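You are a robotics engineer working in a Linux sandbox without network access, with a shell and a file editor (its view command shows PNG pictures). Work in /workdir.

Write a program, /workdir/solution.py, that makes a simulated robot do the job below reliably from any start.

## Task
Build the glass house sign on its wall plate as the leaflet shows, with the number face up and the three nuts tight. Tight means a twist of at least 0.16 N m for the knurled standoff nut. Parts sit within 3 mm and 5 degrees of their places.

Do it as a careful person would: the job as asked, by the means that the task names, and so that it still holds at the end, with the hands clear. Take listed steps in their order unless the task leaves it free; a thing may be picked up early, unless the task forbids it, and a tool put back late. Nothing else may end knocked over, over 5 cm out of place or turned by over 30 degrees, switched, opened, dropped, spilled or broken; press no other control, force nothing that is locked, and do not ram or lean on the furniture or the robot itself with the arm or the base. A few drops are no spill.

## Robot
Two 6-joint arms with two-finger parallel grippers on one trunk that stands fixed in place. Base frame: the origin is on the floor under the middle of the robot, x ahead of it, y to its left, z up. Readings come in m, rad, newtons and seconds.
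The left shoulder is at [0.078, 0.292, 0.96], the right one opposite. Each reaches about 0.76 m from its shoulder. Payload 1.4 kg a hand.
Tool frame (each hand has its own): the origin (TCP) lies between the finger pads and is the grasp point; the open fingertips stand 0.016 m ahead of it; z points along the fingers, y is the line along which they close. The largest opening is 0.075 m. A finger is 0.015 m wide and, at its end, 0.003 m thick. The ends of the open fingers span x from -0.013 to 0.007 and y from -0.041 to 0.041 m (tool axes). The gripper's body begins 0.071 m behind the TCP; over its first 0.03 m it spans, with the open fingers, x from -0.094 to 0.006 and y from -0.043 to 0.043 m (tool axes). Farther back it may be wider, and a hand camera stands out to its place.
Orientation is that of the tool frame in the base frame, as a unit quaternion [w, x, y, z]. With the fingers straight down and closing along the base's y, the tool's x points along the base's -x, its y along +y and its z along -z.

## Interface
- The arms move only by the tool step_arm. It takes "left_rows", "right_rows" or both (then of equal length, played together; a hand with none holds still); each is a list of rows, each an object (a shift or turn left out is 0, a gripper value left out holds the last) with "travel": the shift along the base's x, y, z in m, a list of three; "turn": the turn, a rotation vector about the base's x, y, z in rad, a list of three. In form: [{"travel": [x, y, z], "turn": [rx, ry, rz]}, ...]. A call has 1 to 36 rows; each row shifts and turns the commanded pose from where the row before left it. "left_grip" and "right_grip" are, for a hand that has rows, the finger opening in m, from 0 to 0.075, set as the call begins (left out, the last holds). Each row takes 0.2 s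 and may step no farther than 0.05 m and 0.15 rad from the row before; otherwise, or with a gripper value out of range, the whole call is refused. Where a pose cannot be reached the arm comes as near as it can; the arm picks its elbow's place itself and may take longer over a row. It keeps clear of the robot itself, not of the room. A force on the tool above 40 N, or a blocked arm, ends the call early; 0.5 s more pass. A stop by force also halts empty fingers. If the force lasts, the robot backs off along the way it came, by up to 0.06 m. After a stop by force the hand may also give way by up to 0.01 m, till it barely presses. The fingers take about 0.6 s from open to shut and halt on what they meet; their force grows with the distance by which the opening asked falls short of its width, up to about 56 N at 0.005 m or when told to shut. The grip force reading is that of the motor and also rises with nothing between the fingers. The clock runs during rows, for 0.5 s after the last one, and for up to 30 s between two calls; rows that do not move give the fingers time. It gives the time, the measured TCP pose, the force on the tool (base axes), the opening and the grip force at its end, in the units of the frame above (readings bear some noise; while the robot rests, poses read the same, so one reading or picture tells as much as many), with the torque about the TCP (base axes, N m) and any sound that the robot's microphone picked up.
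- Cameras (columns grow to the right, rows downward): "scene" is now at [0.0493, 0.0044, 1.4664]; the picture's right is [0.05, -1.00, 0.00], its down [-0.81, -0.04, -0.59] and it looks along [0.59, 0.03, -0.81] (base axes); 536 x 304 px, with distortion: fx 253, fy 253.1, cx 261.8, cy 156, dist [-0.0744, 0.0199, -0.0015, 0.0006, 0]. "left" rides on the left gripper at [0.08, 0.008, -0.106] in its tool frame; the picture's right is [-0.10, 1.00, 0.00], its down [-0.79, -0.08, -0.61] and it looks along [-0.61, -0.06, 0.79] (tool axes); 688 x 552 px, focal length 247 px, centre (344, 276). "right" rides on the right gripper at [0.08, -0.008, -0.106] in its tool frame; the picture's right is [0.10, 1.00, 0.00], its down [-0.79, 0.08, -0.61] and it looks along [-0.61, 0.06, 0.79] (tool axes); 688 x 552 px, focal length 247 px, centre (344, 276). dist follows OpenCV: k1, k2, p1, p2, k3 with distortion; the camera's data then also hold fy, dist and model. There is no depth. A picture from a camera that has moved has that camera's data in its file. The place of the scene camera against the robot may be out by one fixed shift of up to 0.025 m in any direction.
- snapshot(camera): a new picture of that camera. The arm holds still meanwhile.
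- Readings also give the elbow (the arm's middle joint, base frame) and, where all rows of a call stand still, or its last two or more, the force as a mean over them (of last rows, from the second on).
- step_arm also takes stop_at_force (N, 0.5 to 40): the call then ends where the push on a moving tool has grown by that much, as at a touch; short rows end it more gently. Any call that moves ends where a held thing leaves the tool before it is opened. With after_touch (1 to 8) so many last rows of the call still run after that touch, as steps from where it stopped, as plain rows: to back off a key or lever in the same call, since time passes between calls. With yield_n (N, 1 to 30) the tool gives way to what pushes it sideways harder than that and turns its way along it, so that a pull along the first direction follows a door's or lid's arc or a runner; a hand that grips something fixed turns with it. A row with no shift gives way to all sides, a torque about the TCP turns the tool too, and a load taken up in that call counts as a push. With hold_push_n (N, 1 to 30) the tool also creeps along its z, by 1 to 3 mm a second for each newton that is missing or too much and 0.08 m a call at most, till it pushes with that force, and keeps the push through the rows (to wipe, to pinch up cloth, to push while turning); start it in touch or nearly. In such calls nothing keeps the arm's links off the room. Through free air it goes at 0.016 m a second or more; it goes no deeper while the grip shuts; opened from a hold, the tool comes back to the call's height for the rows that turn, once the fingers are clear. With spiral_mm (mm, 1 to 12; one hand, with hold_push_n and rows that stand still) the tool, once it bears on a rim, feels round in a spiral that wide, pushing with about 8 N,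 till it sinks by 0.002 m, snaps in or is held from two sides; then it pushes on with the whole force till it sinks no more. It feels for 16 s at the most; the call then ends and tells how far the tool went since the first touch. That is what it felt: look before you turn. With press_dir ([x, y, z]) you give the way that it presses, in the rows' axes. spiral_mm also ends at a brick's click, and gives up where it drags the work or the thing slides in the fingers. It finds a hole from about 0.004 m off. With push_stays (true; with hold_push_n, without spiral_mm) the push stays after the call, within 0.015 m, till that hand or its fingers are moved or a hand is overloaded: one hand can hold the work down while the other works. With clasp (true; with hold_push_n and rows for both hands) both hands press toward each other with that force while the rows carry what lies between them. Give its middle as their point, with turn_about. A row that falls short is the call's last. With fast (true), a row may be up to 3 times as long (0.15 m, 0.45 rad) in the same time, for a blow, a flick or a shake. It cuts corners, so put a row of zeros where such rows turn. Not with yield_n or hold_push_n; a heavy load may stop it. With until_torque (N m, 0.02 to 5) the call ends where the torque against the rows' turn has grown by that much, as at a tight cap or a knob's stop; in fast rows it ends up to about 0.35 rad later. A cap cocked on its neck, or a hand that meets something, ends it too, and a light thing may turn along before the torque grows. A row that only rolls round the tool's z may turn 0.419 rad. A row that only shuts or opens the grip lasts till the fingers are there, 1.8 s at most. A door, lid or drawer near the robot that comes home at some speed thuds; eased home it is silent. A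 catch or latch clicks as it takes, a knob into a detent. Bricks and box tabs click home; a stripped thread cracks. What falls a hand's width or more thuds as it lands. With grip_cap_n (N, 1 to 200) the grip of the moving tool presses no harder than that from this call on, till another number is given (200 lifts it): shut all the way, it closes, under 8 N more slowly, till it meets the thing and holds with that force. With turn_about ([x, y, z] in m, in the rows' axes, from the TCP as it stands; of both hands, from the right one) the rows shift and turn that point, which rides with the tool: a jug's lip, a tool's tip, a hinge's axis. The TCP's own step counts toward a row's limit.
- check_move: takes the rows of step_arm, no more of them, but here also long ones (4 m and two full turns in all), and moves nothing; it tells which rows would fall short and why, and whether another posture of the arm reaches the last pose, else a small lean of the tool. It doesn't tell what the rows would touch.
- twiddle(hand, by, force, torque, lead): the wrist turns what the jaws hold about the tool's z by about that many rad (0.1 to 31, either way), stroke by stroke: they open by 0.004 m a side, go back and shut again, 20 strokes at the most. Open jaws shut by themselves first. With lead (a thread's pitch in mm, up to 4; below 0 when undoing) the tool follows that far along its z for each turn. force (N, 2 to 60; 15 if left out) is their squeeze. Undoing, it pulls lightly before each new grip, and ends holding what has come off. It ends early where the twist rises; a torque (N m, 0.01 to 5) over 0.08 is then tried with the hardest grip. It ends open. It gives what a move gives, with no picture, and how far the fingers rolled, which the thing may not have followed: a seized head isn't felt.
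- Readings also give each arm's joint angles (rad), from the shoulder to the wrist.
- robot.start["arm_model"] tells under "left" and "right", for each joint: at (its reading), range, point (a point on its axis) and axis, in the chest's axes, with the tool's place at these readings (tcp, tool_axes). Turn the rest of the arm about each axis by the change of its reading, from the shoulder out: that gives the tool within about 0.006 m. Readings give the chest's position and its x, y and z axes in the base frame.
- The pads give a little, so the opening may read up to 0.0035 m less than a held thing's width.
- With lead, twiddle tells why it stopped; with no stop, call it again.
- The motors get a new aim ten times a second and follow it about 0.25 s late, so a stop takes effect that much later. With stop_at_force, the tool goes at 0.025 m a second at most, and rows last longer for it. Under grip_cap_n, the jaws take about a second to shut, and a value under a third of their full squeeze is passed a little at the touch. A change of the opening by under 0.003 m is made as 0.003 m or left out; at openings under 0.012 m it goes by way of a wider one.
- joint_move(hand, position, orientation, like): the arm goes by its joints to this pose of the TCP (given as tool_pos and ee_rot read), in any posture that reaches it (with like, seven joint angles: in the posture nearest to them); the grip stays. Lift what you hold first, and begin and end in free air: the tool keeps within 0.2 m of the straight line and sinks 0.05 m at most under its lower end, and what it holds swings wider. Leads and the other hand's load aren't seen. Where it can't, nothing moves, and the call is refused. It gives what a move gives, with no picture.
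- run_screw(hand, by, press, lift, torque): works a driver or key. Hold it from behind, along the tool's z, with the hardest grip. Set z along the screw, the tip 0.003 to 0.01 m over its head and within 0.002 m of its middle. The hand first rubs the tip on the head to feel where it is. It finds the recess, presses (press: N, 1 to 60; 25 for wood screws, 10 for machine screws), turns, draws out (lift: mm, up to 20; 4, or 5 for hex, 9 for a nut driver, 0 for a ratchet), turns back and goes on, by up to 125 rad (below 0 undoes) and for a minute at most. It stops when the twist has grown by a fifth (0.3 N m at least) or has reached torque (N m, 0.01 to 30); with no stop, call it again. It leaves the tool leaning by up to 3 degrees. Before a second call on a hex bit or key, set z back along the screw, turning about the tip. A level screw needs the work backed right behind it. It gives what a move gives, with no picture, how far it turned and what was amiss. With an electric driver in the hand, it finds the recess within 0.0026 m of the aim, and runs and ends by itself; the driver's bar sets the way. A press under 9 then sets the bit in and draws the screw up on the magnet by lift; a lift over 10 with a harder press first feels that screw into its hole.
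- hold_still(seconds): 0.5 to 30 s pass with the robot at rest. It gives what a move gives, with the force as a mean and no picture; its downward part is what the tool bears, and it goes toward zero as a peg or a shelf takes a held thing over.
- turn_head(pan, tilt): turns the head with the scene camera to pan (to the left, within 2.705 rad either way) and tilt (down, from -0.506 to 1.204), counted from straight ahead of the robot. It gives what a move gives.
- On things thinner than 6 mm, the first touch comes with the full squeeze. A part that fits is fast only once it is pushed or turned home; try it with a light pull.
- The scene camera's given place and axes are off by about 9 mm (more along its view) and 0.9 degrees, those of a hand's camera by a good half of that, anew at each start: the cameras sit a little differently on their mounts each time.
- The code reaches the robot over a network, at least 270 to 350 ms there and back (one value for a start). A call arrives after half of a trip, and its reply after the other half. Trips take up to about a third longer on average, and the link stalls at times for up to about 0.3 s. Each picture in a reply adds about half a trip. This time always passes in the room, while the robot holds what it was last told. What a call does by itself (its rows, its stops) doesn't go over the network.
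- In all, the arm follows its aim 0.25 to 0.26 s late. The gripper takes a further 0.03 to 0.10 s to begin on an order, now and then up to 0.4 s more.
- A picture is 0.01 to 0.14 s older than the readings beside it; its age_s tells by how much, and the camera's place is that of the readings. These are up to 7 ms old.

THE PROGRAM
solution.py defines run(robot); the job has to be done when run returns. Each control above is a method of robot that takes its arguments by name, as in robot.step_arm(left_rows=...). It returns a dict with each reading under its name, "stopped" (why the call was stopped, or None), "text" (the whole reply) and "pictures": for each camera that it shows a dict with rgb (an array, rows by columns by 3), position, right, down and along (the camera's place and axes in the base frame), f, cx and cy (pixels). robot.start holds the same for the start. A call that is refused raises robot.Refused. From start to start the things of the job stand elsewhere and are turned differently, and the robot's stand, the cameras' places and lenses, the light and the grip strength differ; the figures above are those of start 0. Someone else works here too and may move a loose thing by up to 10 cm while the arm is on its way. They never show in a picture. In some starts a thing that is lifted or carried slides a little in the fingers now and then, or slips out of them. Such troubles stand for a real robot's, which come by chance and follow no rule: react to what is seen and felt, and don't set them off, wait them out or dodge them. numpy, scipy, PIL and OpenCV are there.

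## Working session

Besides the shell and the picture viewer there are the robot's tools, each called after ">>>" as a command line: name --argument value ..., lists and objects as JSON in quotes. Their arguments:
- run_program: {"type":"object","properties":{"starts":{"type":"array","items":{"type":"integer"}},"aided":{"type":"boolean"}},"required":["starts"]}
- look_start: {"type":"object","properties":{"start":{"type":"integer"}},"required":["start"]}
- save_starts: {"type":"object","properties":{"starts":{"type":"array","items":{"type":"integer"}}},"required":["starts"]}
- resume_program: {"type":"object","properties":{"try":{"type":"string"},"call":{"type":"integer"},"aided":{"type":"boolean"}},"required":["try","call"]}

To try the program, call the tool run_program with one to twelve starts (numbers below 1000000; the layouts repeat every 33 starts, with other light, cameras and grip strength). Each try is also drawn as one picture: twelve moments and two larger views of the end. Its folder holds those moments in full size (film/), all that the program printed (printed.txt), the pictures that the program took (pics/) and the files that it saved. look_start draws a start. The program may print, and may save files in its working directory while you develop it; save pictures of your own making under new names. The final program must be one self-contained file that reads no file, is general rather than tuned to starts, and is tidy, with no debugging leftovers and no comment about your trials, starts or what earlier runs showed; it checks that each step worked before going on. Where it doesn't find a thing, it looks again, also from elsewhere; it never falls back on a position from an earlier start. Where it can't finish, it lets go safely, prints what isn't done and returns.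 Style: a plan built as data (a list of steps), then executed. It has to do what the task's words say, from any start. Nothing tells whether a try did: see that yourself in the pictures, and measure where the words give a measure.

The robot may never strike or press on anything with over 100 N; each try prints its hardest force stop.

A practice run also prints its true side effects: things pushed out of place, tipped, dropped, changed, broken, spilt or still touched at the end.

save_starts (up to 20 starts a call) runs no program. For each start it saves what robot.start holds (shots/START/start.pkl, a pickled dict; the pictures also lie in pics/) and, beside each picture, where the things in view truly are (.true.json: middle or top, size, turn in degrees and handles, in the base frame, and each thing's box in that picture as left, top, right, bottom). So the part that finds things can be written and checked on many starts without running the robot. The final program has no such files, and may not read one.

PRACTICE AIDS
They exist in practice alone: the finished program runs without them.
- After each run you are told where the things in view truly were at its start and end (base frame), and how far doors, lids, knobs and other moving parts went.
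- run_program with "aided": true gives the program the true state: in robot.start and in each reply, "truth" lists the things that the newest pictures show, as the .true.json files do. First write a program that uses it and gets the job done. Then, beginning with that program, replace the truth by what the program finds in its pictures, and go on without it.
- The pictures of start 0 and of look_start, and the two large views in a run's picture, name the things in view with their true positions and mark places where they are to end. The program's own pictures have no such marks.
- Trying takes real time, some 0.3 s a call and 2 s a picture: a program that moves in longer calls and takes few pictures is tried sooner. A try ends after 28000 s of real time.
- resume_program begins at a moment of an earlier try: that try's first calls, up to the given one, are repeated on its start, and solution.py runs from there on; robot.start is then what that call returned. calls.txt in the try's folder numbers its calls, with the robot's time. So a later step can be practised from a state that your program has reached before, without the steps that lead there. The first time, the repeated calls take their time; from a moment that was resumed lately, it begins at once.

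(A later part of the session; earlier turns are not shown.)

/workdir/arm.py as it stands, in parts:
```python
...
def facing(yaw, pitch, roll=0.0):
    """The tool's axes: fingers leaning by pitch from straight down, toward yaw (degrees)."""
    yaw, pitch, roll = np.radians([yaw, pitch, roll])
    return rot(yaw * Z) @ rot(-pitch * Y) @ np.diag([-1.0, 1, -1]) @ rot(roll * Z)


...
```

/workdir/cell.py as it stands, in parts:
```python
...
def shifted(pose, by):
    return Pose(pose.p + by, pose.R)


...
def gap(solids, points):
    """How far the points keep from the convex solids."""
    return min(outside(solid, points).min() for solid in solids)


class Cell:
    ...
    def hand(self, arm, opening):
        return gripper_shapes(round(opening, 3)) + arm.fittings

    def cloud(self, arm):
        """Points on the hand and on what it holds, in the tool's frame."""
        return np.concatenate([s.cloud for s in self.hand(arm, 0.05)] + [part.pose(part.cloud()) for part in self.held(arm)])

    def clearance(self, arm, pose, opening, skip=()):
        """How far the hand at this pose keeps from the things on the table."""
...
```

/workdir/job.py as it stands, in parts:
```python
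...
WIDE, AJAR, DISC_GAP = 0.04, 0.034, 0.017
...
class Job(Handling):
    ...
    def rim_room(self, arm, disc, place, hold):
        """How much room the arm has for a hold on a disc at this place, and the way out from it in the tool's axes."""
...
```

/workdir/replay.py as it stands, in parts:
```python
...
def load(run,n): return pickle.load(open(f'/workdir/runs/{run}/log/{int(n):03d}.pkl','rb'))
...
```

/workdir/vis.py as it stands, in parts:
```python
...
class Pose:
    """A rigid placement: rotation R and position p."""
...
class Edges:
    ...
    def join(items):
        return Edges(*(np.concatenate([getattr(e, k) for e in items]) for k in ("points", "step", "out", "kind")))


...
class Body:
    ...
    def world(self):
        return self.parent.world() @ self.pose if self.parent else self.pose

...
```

```bash
cd /workdir; for s in 0 1 17 2 28 3 31 4 6 7 8; do echo "-- $s"; awk '/^## 10/,/^## 15/' runs/021_start$s/dev.txt | grep -E "^  done|^  pressed|gauge bush|^plan bush" | cut -c1-190 | head -14; done 2>/dev/null | head -130
```

```text
-- 0
  done [-0.2 0.8 104.7] [-0.4 0.4 104.7] [0.0 0.4 104.7] true [  0   1 107] y-89 t0
  done [-0.4 0.7 104.7] [-0.5 0.4 104.7] [-0.2 0.4 104.7] true [  0   1 107] y-89 t0
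plan bush 0 right 54 31 26 0.115
  pressed [0.7 0.1 113.2] true [ 50   0 114] y-6 t0 true [  0   1 107] y-89 t0 true [  0   1 107] y-89 t0 [-0.8 -0.7  3.2]
  done [-0.2 0.6 113.2] 0.78 true [ 50   0 114] y-5 t6 true [12  0 87] y-90 t0 [0.2 -0.2 0.4 ; -0.1 -0.1 -0.1]
plan bush 1 right 45 25 33 0.115
  pressed [3.3 2.6 111.5] true [-24  44 114] y-5 t0 true [  0   1 107] y-89 t0 true [  2   1 107] y-91 t0 [4.2 2.3 1. ]
  done [-1.0 1.1 113.0] 0.79 true [-24  44 114] y-5 t3 true [13  0 87] y-91 t0 [1.8 -0.1 0.3 ; 0.1 0.2 -0.5]
plan bush 2 right 45 19 26 0.115
  pressed [0.7 0.7 111.3] true [-25 -42 114] y6 t0 true [  3   1 107] y-91 t0 true [  3   1 107] y-91 t0 [-2.1 -1.1  4.3]
  done [0.2 0.6 113.0] 0.70 true [-25 -42 114] y7 t1 true [13  0 87] y-91 t0 [-0.4 0.4 0.3 ; 0.2 0.4 -0.9]
  gauge bush 0 113.0 13 0.41 true [ 50   0 114] y-11 t5
  gauge bush 1 113.0 56 0.71 true [-24  44 114] y-5 t4
  gauge bush 2 113.0 63 0.77 true [-25 -42 114] y7 t1
-- 1
  done [-0.7 -0.1 104.7] [-0.7 -0.2 104.7] [-0.6 -0.2 104.7] true [  0  -1 107] y-90 t0
  done [-1.2 0.0 104.7] [-1.2 -0.0 104.7] [-1.2 -0.0 104.7] true [ -1  -1 107] y-90 t0
  done [-0.7 0.4 104.7] [-0.7 0.3 104.7] [-0.6 0.3 104.7] true [  0   0 107] y-90 t0
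plan bush 0 right 45 39 31 0.115
  pressed [0.2 0.7 111.5] true [ 51   0 113] y-7 t0 true [  0   0 107] y-90 t0 true [  0   0 107] y-90 t0 [-1.4 -0.8  5.3]
  done [-0.2 0.2 109.7] 0.64 true [ 50   0 110] y-7 t0 true [13  0 87] y-90 t0 [1.1 -0.8 -0.0 ; 0.0 0.0 -0.3]
plan bush 1 right 45 33 39 0.115
  pressed [-0.0 0.1 111.4] true [-24  44 113] y6 t0 true [  1   1 107] y-90 t0 true [  1   1 107] y-90 t0 [-1.6 -0.5  4.1]
  done [0.0 0.1 109.3] 0.59 true [-24  44 110] y5 t0 true [13  0 87] y-91 t0 [0.2 0.5 0.2 ; 0.0 0.3 -0.7]
plan bush 2 right 45 25 32 0.115
  pressed [0.9 0.6 120.5] true [-24 -42 123] y-5 t19 true [  1   1 107] y-91 t0 true [  1   1 107] y-90 t0 [-4.7 -1.8 10.3]
  done [-0.4 0.3 113.3] 0.72 true [-25 -43 114] y-4 t7 true [13  0 87] y-90 t0 [0.2 0.0 0.4 ; -0.1 0.1 -0.7]
  gauge bush 0 109.1 35 0.57 true [ 50   0 110] y-4 t0
  gauge bush 1 109.1 57 0.71 true [-24  44 110] y5 t0
-- 17
  done [-0.1 0.3 104.7] [-0.2 0.0 104.7] [0.0 0.0 104.7] true [  0   0 107] y-90 t0
plan bush 0 right 45 27 24 0.115
  pressed [0.8 0.8 110.3] true [ 50   0 113] y-5 t0 true [  0   0 107] y-90 t0 true [  0   0 107] y-90 t0 [2.1 0.8 3.2]
  done [-0.0 0.5 109.8] 0.89 true [ 50   0 110] y-5 t0 true [12  0 87] y-90 t0 [0.4 -0.1 0.3 ; 0.1 -0.0 -0.3]
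plan bush 1 right 45 21 30 0.115
  pressed [-0.3 0.8 110.6] true [-24  44 112] y9 t0 true [  1  -1 107] y-90 t0 true [  1   0 107] y-90 t0 [1.3 0.6 3.6]
  done [0.0 -0.0 109.3] 0.86 true [-24  44 110] y5 t0 true [12  0 87] y-90 t0 [0.4 0.1 0.4 ; 0.0 0.1 -0.5]
plan bush 2 right 45 14 23 0.115
  pressed [0.6 0.5 111.5] true [-25 -43 113] y9 t2 true [  1   0 107] y-90 t0 true [  1   0 107] y-90 t0 [-3.4 -0.9  3.9]
  done [-0.0 0.1 109.6] 0.81 true [-25 -43 110] y10 t0 true [13  0 87] y-90 t0 [0.3 -0.1 0.3 ; 0.0 0.0 -0.4]
  gauge bush 0 109.6 31 0.57 true [ 50   0 110] y-3 t0
  gauge bush 1 109.6 54 0.69 true [-24  43 110] y6 t0
  gauge bush 2 109.6 63 0.78 true [-25 -43 110] y10 t0
-- 2
  done [-0.2 0.2 104.7] [-0.3 -0.0 104.7] [-0.1 -0.0 104.7] true [  0   0 107] y-90 t0
plan bush 0 right 45 34 29 0.115
  pressed [1.1 0.0 112.2] true [ 51   0 113] y-6 t1 true [  0   0 107] y-90 t0 true [  0   0 107] y-90 t0 [4.6 3.5 5.1]
  done [0.0 -0.1 109.7] 0.76 true [ 50   1 110] y-2 t0 true [13  0 87] y-90 t0 [0.5 0.5 0.3 ; 0.0 -0.0 0.5]
plan bush 1 right 45 28 36 0.115
  pressed [0.8 0.6 111.2] true [-24  44 113] y4 t0 true [  0   1 107] y-89 t0 true [  1   1 107] y-90 t0 [2.  1.9 5.3]
  done [0.2 -0.1 109.6] 0.60 true [-25  44 110] y3 t0 true [13  0 87] y-90 t0 [-0.0 1.5 0.3 ; 0.0 0.1 -0.0]
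plan bush 2 right 45 22 29 0.115
  pressed [0.2 0.1 111.7] true [-24 -43 114] y7 t0 true [  0   2 107] y-91 t0 true [  0   2 107] y-90 t0 [-9.3 -3.9  1.9]
  done [-0.4 0.0 113.2] 0.65 true [-25 -43 114] y7 t6 true [13  0 87] y-90 t0 [-0.0 0.1 0.6 ; -0.1 -0.1 -0.1]
  gauge bush 0 109.1 17 0.44 true [ 50   0 110] y-3 t0
  gauge bush 1 109.6 55 0.70 true [-25  44 110] y2 t0
  gauge bush 2 113.5 62 0.75 true [-25 -43 114] y7 t6
  gauge bush 0 109.1 20 0.47 true [ 50   0 110] y-3 t0
-- 28
  done [-0.5 0.4 104.7] [-0.7 0.0 104.7] [-0.3 0.0 104.7] true [  0   0 107] y-89 t0
plan bush 0 left 60 -39 -26 0.115
  pressed [0.9 0.2 110.1] true [ 51   0 113] y10 t2 true [  0   0 107] y-89 t0 true [  1   0 107] y-89 t0 [-14.6   6.6   2.6]
  done [0.0 0.1 109.6] 0.68 true [ 50  -1 110] y10 t0 true [13  0 87] y-90 t0 [0.9 -1.1 0.4 ; 0.0 -0.0 -0.3]
plan bush 1 left 45 -42 -25 0.115
  pressed [-0.3 0.1 111.3] true [-24  43 114] y12 t1 true [  1  -1 107] y-90 t0 true [  1  -1 107] y-90 t0 [-5.6  2.1  4.5]
  done [-0.1 0.3 112.2] 0.80 true [-24  43 113] y10 t1 true [13  0 87] y-90 t0 [0.9 -0.5 0.2 ; 0.0 -0.1 -0.4]
plan bush 2 right 45 19 25 0.115
  pressed [0.9 0.5 111.4] true [-24 -44 113] y7 t0 true [  1  -2 107] y-90 t0 true [  1  -1 107] y-90 t0 [2.5 0.7 4.6]
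  done [-0.1 0.2 109.7] 0.80 true [-24 -44 110] y8 t0 true [13  0 87] y-90 t0 [1.0 -0.3 0.3 ; 0.1 -0.1 -0.0]
  gauge bush 0 109.1 22 0.49 true [ 51   0 110] y10 t0
  gauge bush 1 109.6 51 0.70 true [-24  43 110] y6 t0
  gauge bush 2 110.1 62 0.78 true [-24 -44 110] y8 t0
-- 3
  done [-0.8 0.0 104.7] [-0.9 -0.0 104.7] [-0.8 -0.0 104.7] true [ -1   0 107] y-89 t0
  done [-0.1 0.0 104.7] [-0.2 -0.0 104.7] [-0.1 -0.0 104.7] true [  0   0 107] y-89 t0
plan bush 0 right 45 21 19 0.115
  pressed [1.1 -0.9 111.9] true [ 51   0 113] y-2 t0 true [  0   0 107] y-89 t0 true [  0   0 107] y-89 t0 [1.5 1.5 4.3]
  done [-0.1 0.6 109.6] 0.74 true [ 51   0 110] y2 t0 true [13  0 87] y-90 t0 [0.9 -0.5 0.3 ; 0.1 -0.1 0.3]
plan bush 1 right 45 14 25 0.115
  pressed [1.0 -0.1 110.9] true [-24  43 112] y13 t0 true [  1  -1 107] y-90 t0 true [  1  -1 107] y-90 t0 [-1.3 -1.6  3.5]
  done [0.3 -0.0 109.4] 0.61 true [-24  43 110] y7 t0 true [13  0 87] y-90 t0 [0.3 0.1 0.3 ; -0.0 0.2 -0.3]
plan bush 2 right 45 7 17 0.115
  pressed [0.2 0.3 113.3] true [-25 -43 114] y14 t5 true [  2  -1 107] y-90 t0 true [  2  -1 107] y-90 t0 [-1.5 -0.6  4.2]
  done [-0.5 -0.1 113.7] 0.68 true [-25 -43 114] y14 t6 true [13  0 87] y-90 t0 [0.1 -0.0 0.5 ; 0.1 0.4 -0.2]
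  gauge bush 0 109.1 16 0.44 true [ 51   0 110] y5 t0
  gauge bush 1 109.6 65 0.78 true [-24  43 110] y7 t0
  gauge bush 2 113.0 65 0.81 true [-25 -43 114] y14 t6
-- 31
  done [0.8 -0.4 104.7] [0.8 -0.4 104.7] [0.8 -0.4 104.7] true [  1  -1 107] y-90 t0
  done [0.2 -0.1 104.7] [0.3 0.1 104.7] [0.1 0.1 104.7] true [  1   0 107] y-90 t0
plan bush 0 left 57 -27 -16 0.115
  pressed [0.4 0.2 112.5] true [ 50   0 114] y14 t2 true [  1   0 107] y-90 t0 true [  1   0 107] y-90 t0 [ 0.3 -0.1  2.9]
  done [0.1 0.1 109.7] 0.84 true [ 50   0 110] y14 t0 true [13  0 87] y-90 t0 [-0.1 -0.5 0.5 ; 0.0 0.0 -0.2]
plan bush 1 left 45 -32 -14 0.115
  pressed [-0.1 0.5 111.9] true [-24  44 113] y19 t0 true [  1   0 107] y-90 t0 true [  1   0 107] y-90 t0 [-2.4  0.9  4.1]
  done [-0.2 0.1 109.4] 0.93 true [-25  43 110] y20 t0 true [13  0 87] y-90 t0 [0.3 -0.3 0.3 ; 0.0 0.0 -0.4]
plan bush 2 left 45 -36 -22 0.115
  pressed [-0.0 0.0 111.7] true [-25 -44 113] y13 t0 true [  1  -1 107] y-90 t0 true [  1  -1 107] y-90 t0 [ 7.5 -4.4  1.8]
  done [0.3 0.1 109.6] 0.78 true [-24 -44 110] y9 t0 true [13  0 87] y-90 t0 [0.3 -0.5 0.2 ; 0.1 0.1 -0.2]
  gauge bush 0 109.1 19 0.46 true [ 50  -1 110] y-8 t0
  gauge bush 1 109.6 46 0.66 true [-25  43 110] y20 t0
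  gauge bush 2 110.6 51 0.71 true [-24 -44 110] y9 t0
-- 4
  done [-0.0 0.7 104.7] [0.1 0.9 104.7] [-0.1 0.9 104.7] true [  0   0 107] y-89 t0
  done [-0.1 0.8 104.7] [-0.2 0.6 104.7] [0.0 0.6 104.7] true [  0   0 107] y-89 t0
plan bush 0 right 57 22 20 0.115
  pressed [2.2 -0.9 120.4] true [ 51   0 123] y-14 t16 true [  0   0 107] y-89 t0 true [  0   0 107] y-89 t0 [-3.3 -0.5  3.4]
  done [-0.0 -1.0 111.1] 0.89 true [ 50   0 112] y-8 t2 true [12  0 87] y-90 t0 [-0.1 -0.9 0.4 ; -0.2 -0.1 0.8]
plan bush 1 right 45 16 26 0.115
  pressed [3.0 0.9 110.9] true [-24  44 113] y12 t1 true [  1   0 107] y-89 t0 true [  1   0 107] y-90 t0 [ 2.3 -0.1  2.6]
  done [0.1 0.2 109.6] 0.56 true [-24  44 110] y12 t0 true [13  0 87] y-90 t0 [-0.1 -0.5 0.5 ; -0.0 0.2 -0.1]
plan bush 2 right 45 10 19 0.115
  pressed [0.3 0.7 111.9] true [-25 -43 113] y9 t0 true [  2   0 107] y-90 t0 true [  1   0 107] y-90 t0 [1.  1.7 5.4]
  done [0.1 0.2 109.8] 0.90 true [-24 -44 110] y9 t0 true [13  0 87] y-90 t0 [-0.1 -1.4 0.6 ; 0.1 0.3 -0.4]
  gauge bush 0 109.6 35 0.61 true [ 51  -1 110] y-2 t0
  gauge bush 1 109.6 51 0.69 true [-24  43 110] y13 t0
  gauge bush 2 110.1 66 0.81 true [-24 -44 110] y9 t0
-- 6
  done [-0.6 0.4 104.7] [-0.6 0.3 104.7] [-0.5 0.3 104.7] true [  0   0 107] y-90 t0
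plan bush 0 left 45 -31 -18 0.115
  pressed [0.5 0.6 109.6] true [ 51   0 110] y14 t0 true [  0   0 107] y-90 t0 true [  0   0 107] y-90 t0 [0.1 1.  4.6]
  done [0.0 0.4 109.7] 0.79 true [ 50  -1 110] y0 t0 true [13  0 87] y-90 t0 [0.8 -0.3 0.3 ; -0.0 0.1 -0.6]
plan bush 1 left 45 -37 -16 0.115
  pressed [-0.3 0.9 109.4] true [-24  43 111] y20 t0 true [  0  -1 107] y-90 t0 true [  0  -1 107] y-91 t0 [-1.4  0.3  1.2]
  done [-0.1 0.5 109.5] 0.92 true [-24  43 110] y20 t0 true [13  0 87] y-90 t0 [0.2 -0.7 0.3 ; 0.0 -0.1 -0.4]
plan bush 2 left 45 -41 -25 0.115
  pressed [0.5 -0.3 112.4] true [-24 -44 113] y13 t1 true [  0  -1 107] y-91 t0 true [  0  -1 107] y-90 t0 [-0.2  0.   4. ]
  done [0.3 0.4 109.4] 0.76 true [-25 -44 110] y12 t0 true [13  0 87] y-90 t0 [0.2 -1.1 0.3 ; 0.1 0.1 0.1]
  gauge bush 0 109.1 25 0.52 true [ 50  -1 110] y0 t0
```

```bash
cd /workdir; for s in 0 1 17 2 26 28 3 31 4 6 7 8; do echo "-- $s"; awk '/^## 14/,/^## 15/' runs/020_start$s/dev.txt | grep -E "gauge bush" | cut -c1-100 | head -3; done; grep -h "^firm\|^strokes" runs/020_start*/dev.txt | cut -c1-130 | head -50
```

```text
-- 0
  gauge bush 0 112.3 9 0.35 true [ 50   0 114] y-7 t6
  gauge bush 1 108.8 50 0.57 true [-25  44 110] y7 t0
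  gauge bush 2 109.3 61 0.62 true [-25 -43 110] y6 t0
-- 1
-- 17
-- 2
-- 26
-- 28
  gauge bush 0 108.8 -0 0.30 true [ 50   0 110] y11 t0
  gauge bush 1 108.8 66 0.68 true [-25  43 110] y7 t0
  gauge bush 2 109.3 73 0.70 true [-25 -44 110] y8 t0
-- 3
-- 31
  gauge bush 0 112.3 16 0.51 true [ 50   0 114] y18 t5
  gauge bush 1 112.3 38 0.70 true [-25  43 114] y20 t4
  gauge bush 2 113.3 38 0.72 true [-25 -44 114] y14 t3
-- 4
  gauge bush 0 112.3 5 0.33 true [ 50   0 114] y-2 t7
  gauge bush 1 112.8 62 0.64 true [-26  43 114] y10 t4
  gauge bush 2 113.3 89 0.81 true [-25 -43 114] y10 t1
-- 6
  gauge bush 0 109.3 24 0.46 true [ 50   0 110] y13 t0
  gauge bush 1 109.3 55 0.62 true [-24  43 110] y21 t0
  gauge bush 2 109.3 71 0.68 true [-24 -43 110] y6 t0
-- 7
-- 8
  gauge bush 0 109.3 2 0.31 true [ 50   1 110] y17 t0
  gauge bush 1 109.3 55 0.60 true [-25  43 110] y5 t0
  gauge bush 2 112.8 72 0.68 true [-25 -43 114] y4 t7
strokes right 55 56 -4
firm 33 nut -53 est 115.9 0.19 twist 0.06 43.1 true [ 51   0 123] y161 t0 true [13  0 87] y-90 t0
firm 34 nut -52 est 115.7 0.12 twist -0.01 43.5 true [ 51   0 123] y109 t0 true [13  0 87] y-90 t0
firm 35 nut -52 est 115.6 0.02 twist -0.11 43.0 true [ 50   0 122] y57 t0 true [13  0 87] y-90 t0
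firm 36 nut -41 est 115.6 0.29 twist 0.16 43.3 true [ 50  -1 122] y16 t0 true [13  0 87] y-92 t0
firm 37 nut -4 est 115.3 0.25 twist 0.12 42.1 true [ 50  -1 122] y12 t0 true [13  0 87] y-92 t0
firm 38 nut -3 est 115.4 0.32 twist 0.19 40.1 true [ 50  -1 122] y9 t0 true [12  0 87] y-91 t0
firm 39 nut -2 est 115.5 0.32 twist 0.19 39.5 true [ 50  -1 122] y7 t0 true [12  0 87] y-91 t0
firm 40 nut -1 est 115.5 0.37 twist 0.24 39.8 true [ 50  -1 122] y6 t0 true [13  0 87] y-92 t0
firm 41 nut 0 est 115.4 0.35 twist 0.22 40.1 true [ 50  -1 122] y6 t0 true [13  0 87] y-92 t0
firm 42 nut -1 est 115.5 0.31 twist 0.18 41.2 true [ 50  -1 122] y5 t0 true [13  0 87] y-92 t0
firm 43 nut 0 est 115.5 0.35 twist 0.22 40.7 true [ 50  -1 122] y5 t0 true [13  0 87] y-92 t0
firm 44 nut 3 est 115.5 0.03 twist -0.10 55.9 true [ 50   0 122] y8 t0 true [12  0 87] y-89 t0
firm 45 nut -4 est 115.3 0.51 twist 0.38 55.4 true [ 50  -1 122] y4 t0 true [13  0 87] y-92 t0
strokes left 45 12 -68
firm 24 nut -72 est 115.9 0.1 twist 0.00 43.1 true [-24  44 123] y-139 t0 true [13  0 87] y-92 t0
firm 25 nut -69 est 116.1 0.11 twist 0.01 41.3 true [-24  44 123] y152 t0 true [13  0 87] y-91 t0
firm 26 nut -70 est 116.0 0.15 twist 0.05 41.5 true [-24  44 122] y82 t0 true [13  0 87] y-92 t0
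firm 27 nut -63 est 116.0 0.22 twist 0.12 41.7 true [-24  44 122] y19 t0 true [13  0 87] y-92 t0
firm 28 nut -10 est 115.7 0.33 twist 0.23 42.0 true [-24  44 122] y9 t0 true [13  0 87] y-92 t0
firm 29 nut -1 est 115.9 0.3 twist 0.20 42.7 true [-24  44 122] y8 t0 true [12  0 87] y-91 t0
firm 30 nut -2 est 115.8 0.32 twist 0.22 41.2 true [-24  44 122] y6 t0 true [13  0 87] y-92 t0
firm 31 nut -1 est 115.8 0.38 twist 0.28 43.1 true [-24  44 122] y5 t0 true [13  0 87] y-92 t0
strokes right 45 66 -14
firm 26 nut -75 est 115.9 0.08 twist -0.04 42.8 true [-26 -43 123] y110 t0 true [13  0 87] y-91 t0
firm 27 nut -78 est 115.8 0.26 twist 0.14 40.3 true [-26 -43 122] y32 t0 true [12  0 87] y-91 t0
firm 28 nut -19 est 115.5 0.24 twist 0.12 43.3 true [-26 -43 122] y13 t0 true [13  0 87] y-92 t0
firm 29 nut 5 est 115.2 0.07 twist -0.05 38.9 true [-24 -44 122] y18 t0 true [12  1 87] y-89 t0
firm 30 nut -6 est 115.5 0.32 twist 0.20 38.5 true [-26 -43 122] y12 t0 true [12  0 87] y-91 t0
firm 31 nut 3 est 115.3 0.03 twist -0.09 41.9 true [-24 -44 122] y15 t0 true [12  0 87] y-89 t0
firm 32 nut 4 est 115.0 0.05 twist -0.07 38.8 true [-24 -44 122] y19 t0 true [12  0 87] y-89 t0
firm 33 nut -7 est 115.2 0.24 twist 0.12 38.9 true [-26 -42 122] y12 t0 true [12  0 87] y-91 t0
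firm 34 nut -1 est 115.2 0.17 twist 0.05 56.2 true [-26 -43 122] y11 t0 true [12  0 87] y-91 t0
firm 35 nut -4 est 115.1 0.31 twist 0.19 56.2 true [-26 -43 122] y8 t0 true [13  0 87] y-92 t0
firm 36 nut -3 est 115.1 0.22 twist 0.10 56.2 true [-26 -43 122] y5 t0 true [13  0 87] y-92 t0
firm 37 nut -5 est 114.9 0.38 twist 0.26 56.3 true [-26 -43 122] y0 t0 true [13  0 87] y-92 t0
strokes left 60 -16 -46
firm 60 nut -22 est 115.8 0.04 twist -0.06 40.7 true [ 50   0 123] y59 t0 true [13  0 87] y-90 t0
firm 61 nut -23 est 116.0 0.08 twist -0.02 41.1 true [ 50   0 123] y36 t0 true [13  0 87] y-90 t0
firm 62 nut -23 est 116.3 0.08 twist -0.02 41.1 true [ 50   0 123] y13 t0 true [13  0 87] y-90 t0
firm 63 nut -20 est 116.2 0.0 twist -0.10 39.9 true [ 50   0 123] y-7 t0 true [13  0 87] y-90 t0
firm 64 nut -24 est 116.2 0.13 twist 0.03 40.5 true [ 50   0 123] y-31 t0 true [13  0 87] y-90 t0
firm 65 nut -22 est 116.6 0.13 twist 0.03 40.9 true [ 51   0 123] y-53 t0 true [13  0 87] y-90 t0
firm 66 nut -22 est 116.6 0.11 twist 0.01 40.2 true [ 50   0 123] y-75 t0 true [13  0 87] y-90 t0
firm 67 nut -23 est 116.5 0.09 twist -0.01 40.2 true [ 50   0 123] y-98 t0 true [13  0 87] y-90 t0
firm 68 nut -22 est 116.3 0.05 twist -0.05 40.6 true [ 51   0 123] y-120 t0 true [13  0 87] y-90 t0
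firm 69 nut -23 est 116.3 0.09 twist -0.01 40.1 true [ 51   0 123] y-143 t0 true [13  0 87] y-90 t0
firm 70 nut -22 est 116.5 0.13 twist 0.03 41.5 true [ 51   0 123] y-166 t0 true [13  0 87] y-90 t0
firm 71 nut -20 est 116.3 0.07 twist -0.03 39.7 true [ 50   0 123] y174 t0 true [13  0 87] y-90 t0
firm 72 nut -23 est 116.2 0.09 twist -0.01 41.0 true [ 51   0 123] y151 t0 true [13  0 87] y-90 t0
```

```bash
cd /workdir; awk '/^## 14/,0' runs/021_start0/dev.txt | grep -vE "settle|^look" | cut -c1-170 | head -50; grep -n "=== 13" runs/021_start0/dev.txt runs/021_start2/dev.txt; tail -3 runs/021_start0/calls.txt | cut -c1-300; cat replay.py | head -50
```

```text
## 14 bushes down in the glass
  gauge bush 0 113.0 13 0.41 true [ 50   0 114] y-11 t5
  gauge bush 1 113.0 56 0.71 true [-24  44 114] y-5 t4
  gauge bush 2 113.0 63 0.77 true [-25 -42 114] y7 t1
   hold there 0 left -45 0 -90 0.08 0.07
  rim true [  3   1 107] y-91 t0 opening 0.005
  gauge bush 0 113.0 -24 0.10 true [ 73 -10 114] y133 t180
TROUBLE bushes down in the glass a bush is missing from its stud 583.3
    is bush [ 73 -10 114] y 133.0 t 180
    is bush [-24  44 114] y -10.0 t 6
    is bush [-26 -42 110] y 24.0 t 0
=== t1: calls 413 sim 583.3 real 2691 cpu 91 move 2113 pic 472/201
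  guess [72.3 -39.9 120.3] None 10 0.45 [-0. -1.  0.]
  guess [118.1 24.1 5.3] None 10 0.50 [0. 0. 1.]
  confirm long 16 0.52 short 15 0.54 bush 15 0.71 nut 14 0.54 [119.1 20.1 9.3] [-0.26 -0.97  0.  ]
  found true [ 73 -10 114] y133 t180
TROUBLE bushes down in the glass no hand can take the bush from where it is 597.9
=== t2: calls 420 sim 597.9 real 2719 cpu 96 move 2130 pic 477/205
TROUBLE bushes down in the glass no hand can take the bush from where it is 597.9
=== t3: calls 420 sim 597.9 real 2720 cpu 97 move 2130 pic 477/205
TROUBLE bushes down in the glass no hand can take the bush from where it is 597.9
=== t4: calls 420 sim 597.9 real 2720 cpu 97 move 2130 pic 477/205
runs/021_start0/dev.txt:316:=== 13: calls 394 sim 529.6 real 2295 cpu 87 move 1731 pic 462/194
runs/021_start2/dev.txt:248:=== 13: calls 307 sim 434.2 real 1739 cpu 74 move 1306 pic 351/151
419 597.9 s step_arm
420 598.2 s snapshot
421 605.7 s step_arm
from arm import *
from show import sheet
import pickle,glob,sys
from m0 import draw
def load(run,n): return pickle.load(open(f'/workdir/runs/{run}/log/{int(n):03d}.pkl','rb'))
def build(state):
    S,ops=state; B=[]
    for name,p,R,par in S:
        sh=board_shapes() if name=='board' else plate_shapes() if name=='plate' else part_shapes(name,ANY if par is not None and par>0 and name not in POSTS else LIGHT) if name in RADIUS else gripper_shapes(round(ops[name=='right'],3),0.0012) if name!='camera' else []
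        B.append(Body(name,Pose(p,R),None,sh))
    for b,s in zip(B,S): b.parent=None if s[3] is None else B[s[3]]
    return B
def views(e,which='state'):
    B=build(e[which]); V=[]
    for cam,p in e['pics']:
        v=View(Picture(p),B[-2+(cam=='right')],B[:-2]); v.search(2); v.tag=f"{cam[0]} {e['tag']}"; V.append(v)
    return B,V
def label(im,t):
    im=np.ascontiguousarray(im); cv2.putText(im,t,(3,14),0,0.5,(0,0,255),1); return im
if __name__=='__main__':
    # run cols scale half centre(hand letter, p plate or f full) overlay looks
    run,cols,scale,half,who,over=sys.argv[1:7]; ims=[]
    for n in sys.argv[7:]:
        only=n[-1] if n[-1] in 'lr' else None; n=n.rstrip('lr')
        B,V=views(load(run,n))
        for v in V:
            if only and v.tag[0]!=only: continue
            if over=='0': v.edges=v.edges[:1]; v.owner=v.owner[:1]; v.weight=v.weight[:1]; v.found=v.found[:1]; v.normal=v.normal[:1]
            c=None if who=='f' else ((B[1].world()([0,0,0.1]) if who=='p' else B[-4+(who=='r')].world()([0.006,0,0.016])-0.012*Z),int(half))
            ims.append(label(draw(v,int(scale),crop=c),n+' '+v.tag))
    sheet(ims,int(cols))
```

```bash
cd /workdir; grep -h -A1 "  confirm" runs/01[3-9]*/dev.txt runs/02*/dev.txt | grep -E "confirm|found" | cut -c1-150 | head -70
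```

```text
  confirm long 236 0.77 short 152 0.67 bush 38 0.41 nut 81 0.50 [-151.2 300.8 8.3] [0.87 0.5  0.  ]
  found true [-153  299    9] y-67 t90
  confirm long 82 0.48 short 222 0.87 bush 72 0.51 nut 172 0.74 [-112.0 9.4 7.0] [0. 0. 1.]
  found true [-114    9    8] y-12 t0
  confirm long 77 0.46 short 138 0.65 bush 72 0.50 nut 211 0.95 [-126.1 -200.7 6.2] [0. 0. 1.]
  found true [-126 -201    7] y-23 t0
  confirm long -9 0.25 short 20 0.39 bush 37 0.47 nut 21 0.43 [3.1 70.5 121.3] [-0.5  -0.87  0.  ]
  confirm long 1 0.30 short -8 0.24 bush -15 0.20 nut -0 0.30 [70.2 -40.0 117.3] [0. 0. 1.]
  confirm long 27 0.36 short 93 0.56 bush 54 0.45 nut 103 0.58 [9.7 70.4 117.4] [ 0. -0. -1.]
  found true [ 11  70 117] y-100 t180
  confirm long 44 0.46 short 30 0.44 bush 24 0.41 nut 63 0.58 [138.7 444.8 -8.7] [-0. -1.  0.]
  found true [ 30  73 117] y-115 t180
  confirm long 48 0.67 short 49 0.65 bush 43 0.62 nut 53 0.74 [-29.8 45.6 67.2] [-0.71 -0.71  0.  ]
  found true [ 50   1 128] y7 t0
  confirm long 16 0.52 short 15 0.54 bush 15 0.71 nut 14 0.54 [119.1 20.1 9.3] [-0.26 -0.97  0.  ]
  found true [ 73 -10 114] y133 t180
  confirm long 238 0.83 short 43 0.41 bush 70 0.51 nut 42 0.44 [-82.2 255.0 13.0] [0. 0. 1.]
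  found true [-83 254  14] y0 t0
  confirm long 12 0.34 short 35 0.43 bush 143 0.81 nut 60 0.56 [-27.0 -13.9 112.7] [ 0. -0. -1.]
  found true [-26 -13 114] y-177 t180
  confirm long -1 0.30 short 29 0.41 bush 100 0.65 nut 22 0.39 [-147.0 295.8 9.3] [-0.97 -0.26  0.  ]
  found true [-145  296   10] y-66 t90
  confirm long 16 0.34 short 59 0.48 bush 218 0.94 nut 62 0.50 [-100.0 99.4 5.3] [0. 0. 1.]
  found true [-100   98    4] y175 t0
  confirm long 37 0.52 short 46 0.61 bush 53 0.76 nut 60 0.67 [-31.6 -45.0 66.1] [-0. -1.  0.]
  found true [-24 -44 114] y27 t5
  confirm long 46 0.40 short 124 0.66 bush 69 0.50 nut 188 0.90 [-133.2 -205.6 6.2] [0. 0. 1.]
  found true [-133 -205    7] y6 t0
  confirm long 60 0.43 short 127 0.64 bush 80 0.54 nut 179 0.86 [-56.4 -300.6 6.2] [0. 0. 1.]
  found true [ -56 -299    7] y4 t0
  confirm long 66 0.44 short 228 0.88 bush 80 0.55 nut 187 0.77 [-132.4 89.4 7.0] [0. 0. 1.]
  found true [-133   89    8] y-10 t0
  confirm long 113 0.57 short 197 0.89 bush 94 0.60 nut 157 0.77 [-114.0 77.8 8.3] [-0.87  0.5   0.  ]
  found true [-116   77    9] y64 t90
  confirm long 70 0.45 short 219 0.87 bush 84 0.57 nut 185 0.78 [-97.0 100.0 7.0] [0. 0. 1.]
  found true [-98  99   8] y-116 t180
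```

```bash
cd /workdir; cat t_disc5.py; ls runs/021_start26; awk '/^## 6/,0' runs/021_start26/dev.txt | grep -vE "settle|^look" | cut -c1-170 | head -30; cat t_turn2.py
```

```text
import sys,time,pickle,types
import job,cell,devlog
from job import *
c,_=pickle.load(open(sys.argv[1],'rb'))
kind=sys.argv[2]
disc=c.disc(kind)
def hold(yaw, aside, roll):
    R, inward = facing(yaw, 90, roll), rot(np.radians(yaw + aside) * Z) @ X
    return Pose(HEIGHT[disc.name] / 2 * Z - (RADIUS[disc.name] - 0.014) * inward - R @ [-0.003, 0, 0.008], R)
places = {"here": Pose(disc.world().p), "there": Pose(c.plate.world()(SEAT[disc.name] * Z))}
for arm in c.arms:
  for roll in (-90,90):
    for yaw in range(-85,86,5):
      out=[]
      for aside in range(-100,101,20):
        h=hold(yaw,aside,roll); s=''
        for pl in places.values():
            arm.load = (WEIGHT[disc.name], h.inv().p)
            room = arm.room([pl @ h, shifted(pl @ h, 0.06 * Z)], -0.05)
            arm.load=(0,0*X)
            if room<-0.05: s+='.'; continue
            if gap(c.hand(arm, DISC_GAP), h.inv()(disc.cloud()))<0.003: s+='r'; continue
            if c.clearance(arm, pl @ h, DISC_GAP, [disc]) < 0.003: s+='c'; continue
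            rr=c.rim_room(arm,disc,pl,h)
            s+= 'x' if rr[1] is None else '-' if rr[0]<0 else str(int(rr[0]*100))
        out.append(s)
      if any(s!='..' for s in out): print(arm.side[0],roll,'%4d'%yaw,' '.join(out))
calls.txt
ck_00.pkl
ck_01.pkl
ck_02.pkl
ck_03.pkl
ck_04.pkl
ck_05.pkl
ck_t1.pkl
ck_t2.pkl
ck_t3.pkl
ck_t4.pkl
dev.txt
film
film.png
log
pics
printed.txt
solution.py
## 6 green disc
   hold there -30 right 10 50 90 0.07 0.05
   hold here 15 left -55 -90 -90 0.05 0.08
  rim true [ 19 235  63] y-90 t0 opening 0.0047
   hold there -31 right 45 -50 90 0.08 0.05
   hold here 15 right 45 -50 90 0.08 0.08
  stagger (0, 18) 5 55 55
  rim true [ 22 232  63] y-74 t0 opening 0.0046
  stagger (0, 19) 29 55 55
   hold there -32 right 15 50 90 0.08 0.08
  stagger (0, 14) 14 55 55
   !! 301.6 ['stopped in row 9 (right hand): the arm was blocked (hand on something outside); the commanded pose is now the measured one']
  rim true [ 23 249  74] y-68 t14 opening 0.0
TROUBLE green disc the fingers have missed the green disc 318.0
    is green [ 23 249  74] y -68.0 t 14
=== t1: calls 143 sim 318.0 real 1180 cpu 94 move 930 pic 132/56
   !! 323.0 ['stopped in row 2 (right hand): the arm was blocked (hand on something outside); the commanded pose is now the measured one']
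  stagger (6, 0) 2 15 55
  stagger (0, 26) 11 55 55
  disc guess 0.91 [27.2 251.2 60.0 ; -0.0 0.0 20.5] 0.10 [-0.3 11.1 123.4 ; -0.0 -0.0 -41.7] 0.07 [0.2 -0.1 83.8 ; -0.0 -0.0 -43.4] true [ 27 252  62] y-70 t0
TROUBLE green disc no hand can take the green disc to the studs 341.8
=== t2: calls 153 sim 341.8 real 1313 cpu 120 move 1031 pic 136/58
TROUBLE green disc no hand can take the green disc to the studs 341.8
=== t3: calls 153 sim 341.8 real 1338 cpu 144 move 1031 pic 136/58
TROUBLE green disc no hand can take the green disc to the studs 341.8
=== t4: calls 153 sim 341.8 real 1363 cpu 168 move 1031 pic 136/58
import sys,glob
from replay import *
from find import *
h=0.005
def prof(V,d,shapes,angles):
    out=[]
    for a in angles:
        m=Body('m',Pose(0*X,rot(a*Z)),d,shapes)
        W=[View(v.picture,v.camera,[b for b in v.bodies if b is not d]+[m]) for v in V]
        out.append(scan(W,m,lattice((slide(X),0.0007,0.0007),(slide(Y),0.0007,0.0007)),spacing=1))
    return np.array(out)
def region(V,d,angles):
    tot=np.zeros(len(angles))
    for v in V:
        if unit(v.camera.world().p-d.world().p)[2]<0.2: continue
        img=cv2.GaussianBlur(v.picture.img,(0,0),0.8); 
        for s in STUDS:
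            P=np.array([d.world()(rot(a*Z)@s+h/2*Z) for a in angles])
            W=View(v.picture,v.camera,[b for b in v.bodies if b is not d]); ok=W.clear(P)
            ring=np.array([d.world()(rot(a*Z)@s+h*Z+0.0075*np.c_[np.cos(np.arange(10)*.628),np.sin(np.arange(10)*.628),np.zeros(10)]) for a in angles])
            c=v.picture.sample(v.pixels(P)[:,None],img)[:,0]; r=v.picture.sample(v.pixels(ring),img)
            dist=np.sort(np.linalg.norm(c[:,None]-r,axis=2)/(0.1+r.mean(2)),1)[:,1]
            tot+=np.tanh(dist/0.3)*ok
    return tot/3
A=np.radians(np.arange(-20,20.1,1))
SH={'any':[Marks(Edges.join([circle(0.005,s+h*Z,ANY) for s in STUDS]),Z)]}
for s in sys.argv[1:]:
  run='021_start'+s; out=[]
  for f in sorted(glob.glob(f'runs/{run}/log/*.pkl'))[:48]:
    e=pickle.load(open(f,'rb'))
    if not e['tag'] in('over','aim','peer'): continue
    B,V=views(e)
    d=[b for b in B if b.name=='green']
    if not d: continue
    d=d[0]; n=int(f[-7:-4])
    if e['tag'] in('over','aim') and d.parent.name not in('left','right'): continue
    if e['tag']=='peer' and np.linalg.norm(V[0].camera.parent.world().p-d.world().p)>0.25: continue
    T=[t for t in e['truth'] if 'green' in t['name']]
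    ty=T[0]['yaw']+90; h0=heading(d.world().R[:,0])-heading(B[0].world().R[:,0])
    d.pose=d.pose@Pose(0*X,rot(np.radians(ty-h0)*Z)); res=[]
    for p in (prof(V,d,SH['any'],A),region(V,d,A)):
        near=np.abs(A)<np.radians(2.5); far=np.abs(A)>np.radians(4.5)
        res.append('%3.0f %.2f %.2f'%(np.degrees(A[p.argmax()]),p[near].max(),p[far].max()))
    print(s,n,e['tag'],'el %.0f'%max(np.degrees(np.arcsin(unit(v.camera.world().p-d.world().p)[2])) for v in V),' | '.join(res))
    if n>36: break
```

```bash
cd /workdir; export OMP_NUM_THREADS=1; cat > t_disc6.py <<'EOF'
import sys,time,pickle,types
import job,cell,devlog
from job import *
c,_=pickle.load(open(sys.argv[1],'rb'))
kind=sys.argv[2]; side=int(sys.argv[3]); HS=[float(h) for h in sys.argv[4:]]
disc=c.disc(kind)
def hold(yaw, aside, roll):
    R, inward = facing(yaw, 90, roll), rot(np.radians(yaw + aside) * Z) @ X
    return Pose(HEIGHT[disc.name] / 2 * Z - (RADIUS[disc.name] - 0.014) * inward - R @ [-0.003, 0, 0.008], R)
places = [Pose(disc.world().p)]+[Pose(c.plate.world()(h * Z)) for h in HS]
arm=c.arms[side]
for roll in (-90,90):
    for yaw in range(-85,86,5):
      out=[]
      for aside in range(-100,101,20):
        h=hold(yaw,aside,roll); s=''
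        for pl in places:
            arm.load = (WEIGHT[disc.name], h.inv().p)
            room = arm.room([pl @ h, shifted(pl @ h, 0.06 * Z)], -0.05)
            arm.load=(0,0*X)
            if room<-0.05: s+='.'; continue
            if gap(c.hand(arm, DISC_GAP), h.inv()(disc.cloud()))<0.003: s+='r'; continue
            if c.clearance(arm, pl @ h, DISC_GAP, [disc]) < 0.003: s+='c'; continue
            rr=c.rim_room(arm,disc,pl,h)
            s+= 'x' if rr[1] is None else '-' if rr[0]<0 else str(int(rr[0]*100))
        out.append(s)
      if any(ch.isdigit() for s in out for ch in s): print(arm.side[0],roll,'%4d'%yaw,' '.join(out))
EOF
(python t_disc6.py runs/021_start26/ck_05.pkl green 0 0.0834 0.098 0.108 > tmp/l.txt &  python t_disc6.py runs/021_start26/ck_05.pkl green 1 0.0834 0.098 0.108 > tmp/r.txt; wait); cat tmp/l.txt tmp/r.txt
```

```text
l -90  -80 .ccc .c11 .c00 .c-- .c11 .c-- .ccc .ccc .ccc ..cc .rrr
l -90  -75 .ccc .c88 .c88 .c88 .c88 .ccc .ccc ..cc .... .... ...r
l -90  -70 .ccc .c88 .c88 .c88 .c57 .ccc ...c .... .... .... ....
l -90  -65 .ccc .c88 .c88 .c57 .cx0 .... .... .... .... .... ....
l -90  -60 -c88 -c88 .c46 ..-0 .... .... .... .... .... .... ....
l -90  -55 7c68 3c24 0.-- -... -... .... -... .... .... .... ....
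l -90  -50 8c02 8.-- 7... 4... -... -... .... .... .... .... ....
l -90  -45 8..- 8... 8... 4... -... .... .... .... .... .... ....
l -90  -40 8... 7... 2... -... .... .... .... .... .... .... ....
l -90  -35 2... 0... -... .... .... .... .... .... .... .... ....
l 90  -80 .rrr .ccc .c13 ..-- .... .... .... .... .... .... ....
l 90   15 .... .... .... .... .... .... ..-- .ccc .ccc .cc8 .ccc
l 90   20 .... .... .... .... .... .--0 .c47 .ccc .ccc .ccc .ccc
l 90   25 ...r .... .... ...- .--1 .257 .ccc .ccc .ccc .ccc .ccc
l 90   30 ..rr ..cc ..-- .-02 .222 .333 .ccc .ccc .ccc .ccc .ccc
l 90   35 .rrr .ccc .-00 .--- .--0 .--- .ccc .ccc .ccc .ccc .ccc
r -90  -25 .... .... .... .... .... .... .... .--- .000 .ccc .rrr
r -90  -20 .... .... .... .... .c-- .--- .333 .666 .c88 .ccc .rrr
r -90  -15 .... .... .... .ccc .666 .777 .888 .888 .ccc .ccc .rrr
r -90  -10 ...c .ccc .ccc .ccc .888 .888 .888 .888 .ccc .ccc .rrr
r -90   -5 .ccc .ccc .ccc .ccc .888 .888 .888 .c88 .ccc .ccc .rrr
r -90    0 .ccc .ccc .ccc .c88 .888 .444 .888 .c88 .ccc .ccc .rrr
r -90    5 .ccc .ccc .ccc .888 .888 .333 .588 .ccc .ccc .ccc .rrr
r -90   10 .ccc .ccc .ccc .688 .666 .233 .245 .ccc .ccc .ccc .rrr
r -90   15 .ccc .ccc .ccc .888 .333 .001 .c01 .ccc .ccc .ccc .rrr
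r -90   20 .ccc .ccc .c88 .888 .111 .--0 .c-0 .ccc .ccc .ccc .rrr
r -90   25 .ccc .ccc .888 .888 .000 .--- .ccc .ccc .ccc .ccc .rrr
r -90   30 .ccc .ccc .888 .367 .-00 ..-- ...c ..cc .ccc .ccc .rrr
r -90   35 .ccc .ccc .578 .-13 ..-- .... c... c..c ..cc .ccc .rrr
r -90   40 .ccc .c88 .025 ..-- .... c... c... c... ..cc .ccc .rrr
r -90   45 .ccc .257 .--1 ...- c... c... c... c... c.cc .ccc .rrr
r -90   50 .ccc .-13 ..-- c... c... c... c... c... cccc .ccc .rrr
r -90   55 .ccc .--1 x..- c... c... c... c... c..- cccc .ccc .rrr
r -90   60 .c35 ..-- c... c... c... c... c... c.c- cccx .ccc .rrr
r -90   65 .c14 ..-- c... c... c... c... c..- c--- .ccx .ccc .rrr
r -90   70 .-13 c.-- c... c... c... x... c.-- cccc .ccx .ccc .rrr
r -90   75 .-13 c.-- c... c... c... c.cc cccc cccc .ccx .ccc .rrr
r -90   80 .-02 c.-- c..- c..- c.cc cccc cccc .ccc .ccx .ccc .rrr
r -90   85 .-02 c--0 c.-- c.cc cccc cccc cccc .ccc .ccx .ccc .rrr
r 90  -25 .rrr .ccc .ccc .ccc .ccc .--- .--- .--- .111 .ccc .ccc
r 90  -20 .rrr .ccc .ccc .ccc .c33 .--- .000 .257 .c78 .ccc .ccc
r 90  -15 .rrr .ccc .ccc .ccc .c88 .888 .111 .-12 .ccc .ccc .ccc
r 90  -10 .rrr .ccc .ccc .ccc .888 .665 .000 .--- .ccc .ccc .ccc
r 90   -5 .rrr .ccc .ccc .ccc .888 .444 .--- .--- .ccc .ccc .ccc
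r 90    0 .rrr .ccc .ccc .c88 .888 .333 .--- .c-- ..cc .ccc .ccc
r 90    5 .rrr .ccc .ccc .c88 .478 .-03 ..-- ...c ...c ..cc .ccc
r 90   10 .rrr .ccc .ccc .588 .-14 ..-- .... c... 6... ..cc .ccc
r 90   15 .rrr .ccc .ccc .035 ..-- .... c... x... x... x.c- .ccc
r 90   20 .rrr .ccc .c68 .--1 ...- c... c... x... x... x.cc .ccc
r 90   25 .rrr .ccc .035 ..-- c... c... c... x... c... c.cc .ccc
r 90   30 .rrr .ccc .-02 ...- c... c... x... c... c... cccc .ccc
r 90   35 .rrr .ccc .--0 x... c... c... x... c... c.cc cccc .ccc
r 90   55 .rrr .ccc 6cc1 x.-- c..c c.cc cccc cccc .ccc .ccc .ccc
r 90   60 .rrr .ccc 7cc0 ccc0 cccc cccc cccc cccc .ccc .ccc .cc8
r 90   65 .rrr .ccc cccc cccc cccc cccc cccc .ccc .ccc .cc8 .ccc
r 90   70 .rrr .ccc .ccc cccc cccc cccc .ccc .ccc .ccc .cc8 .ccc
```

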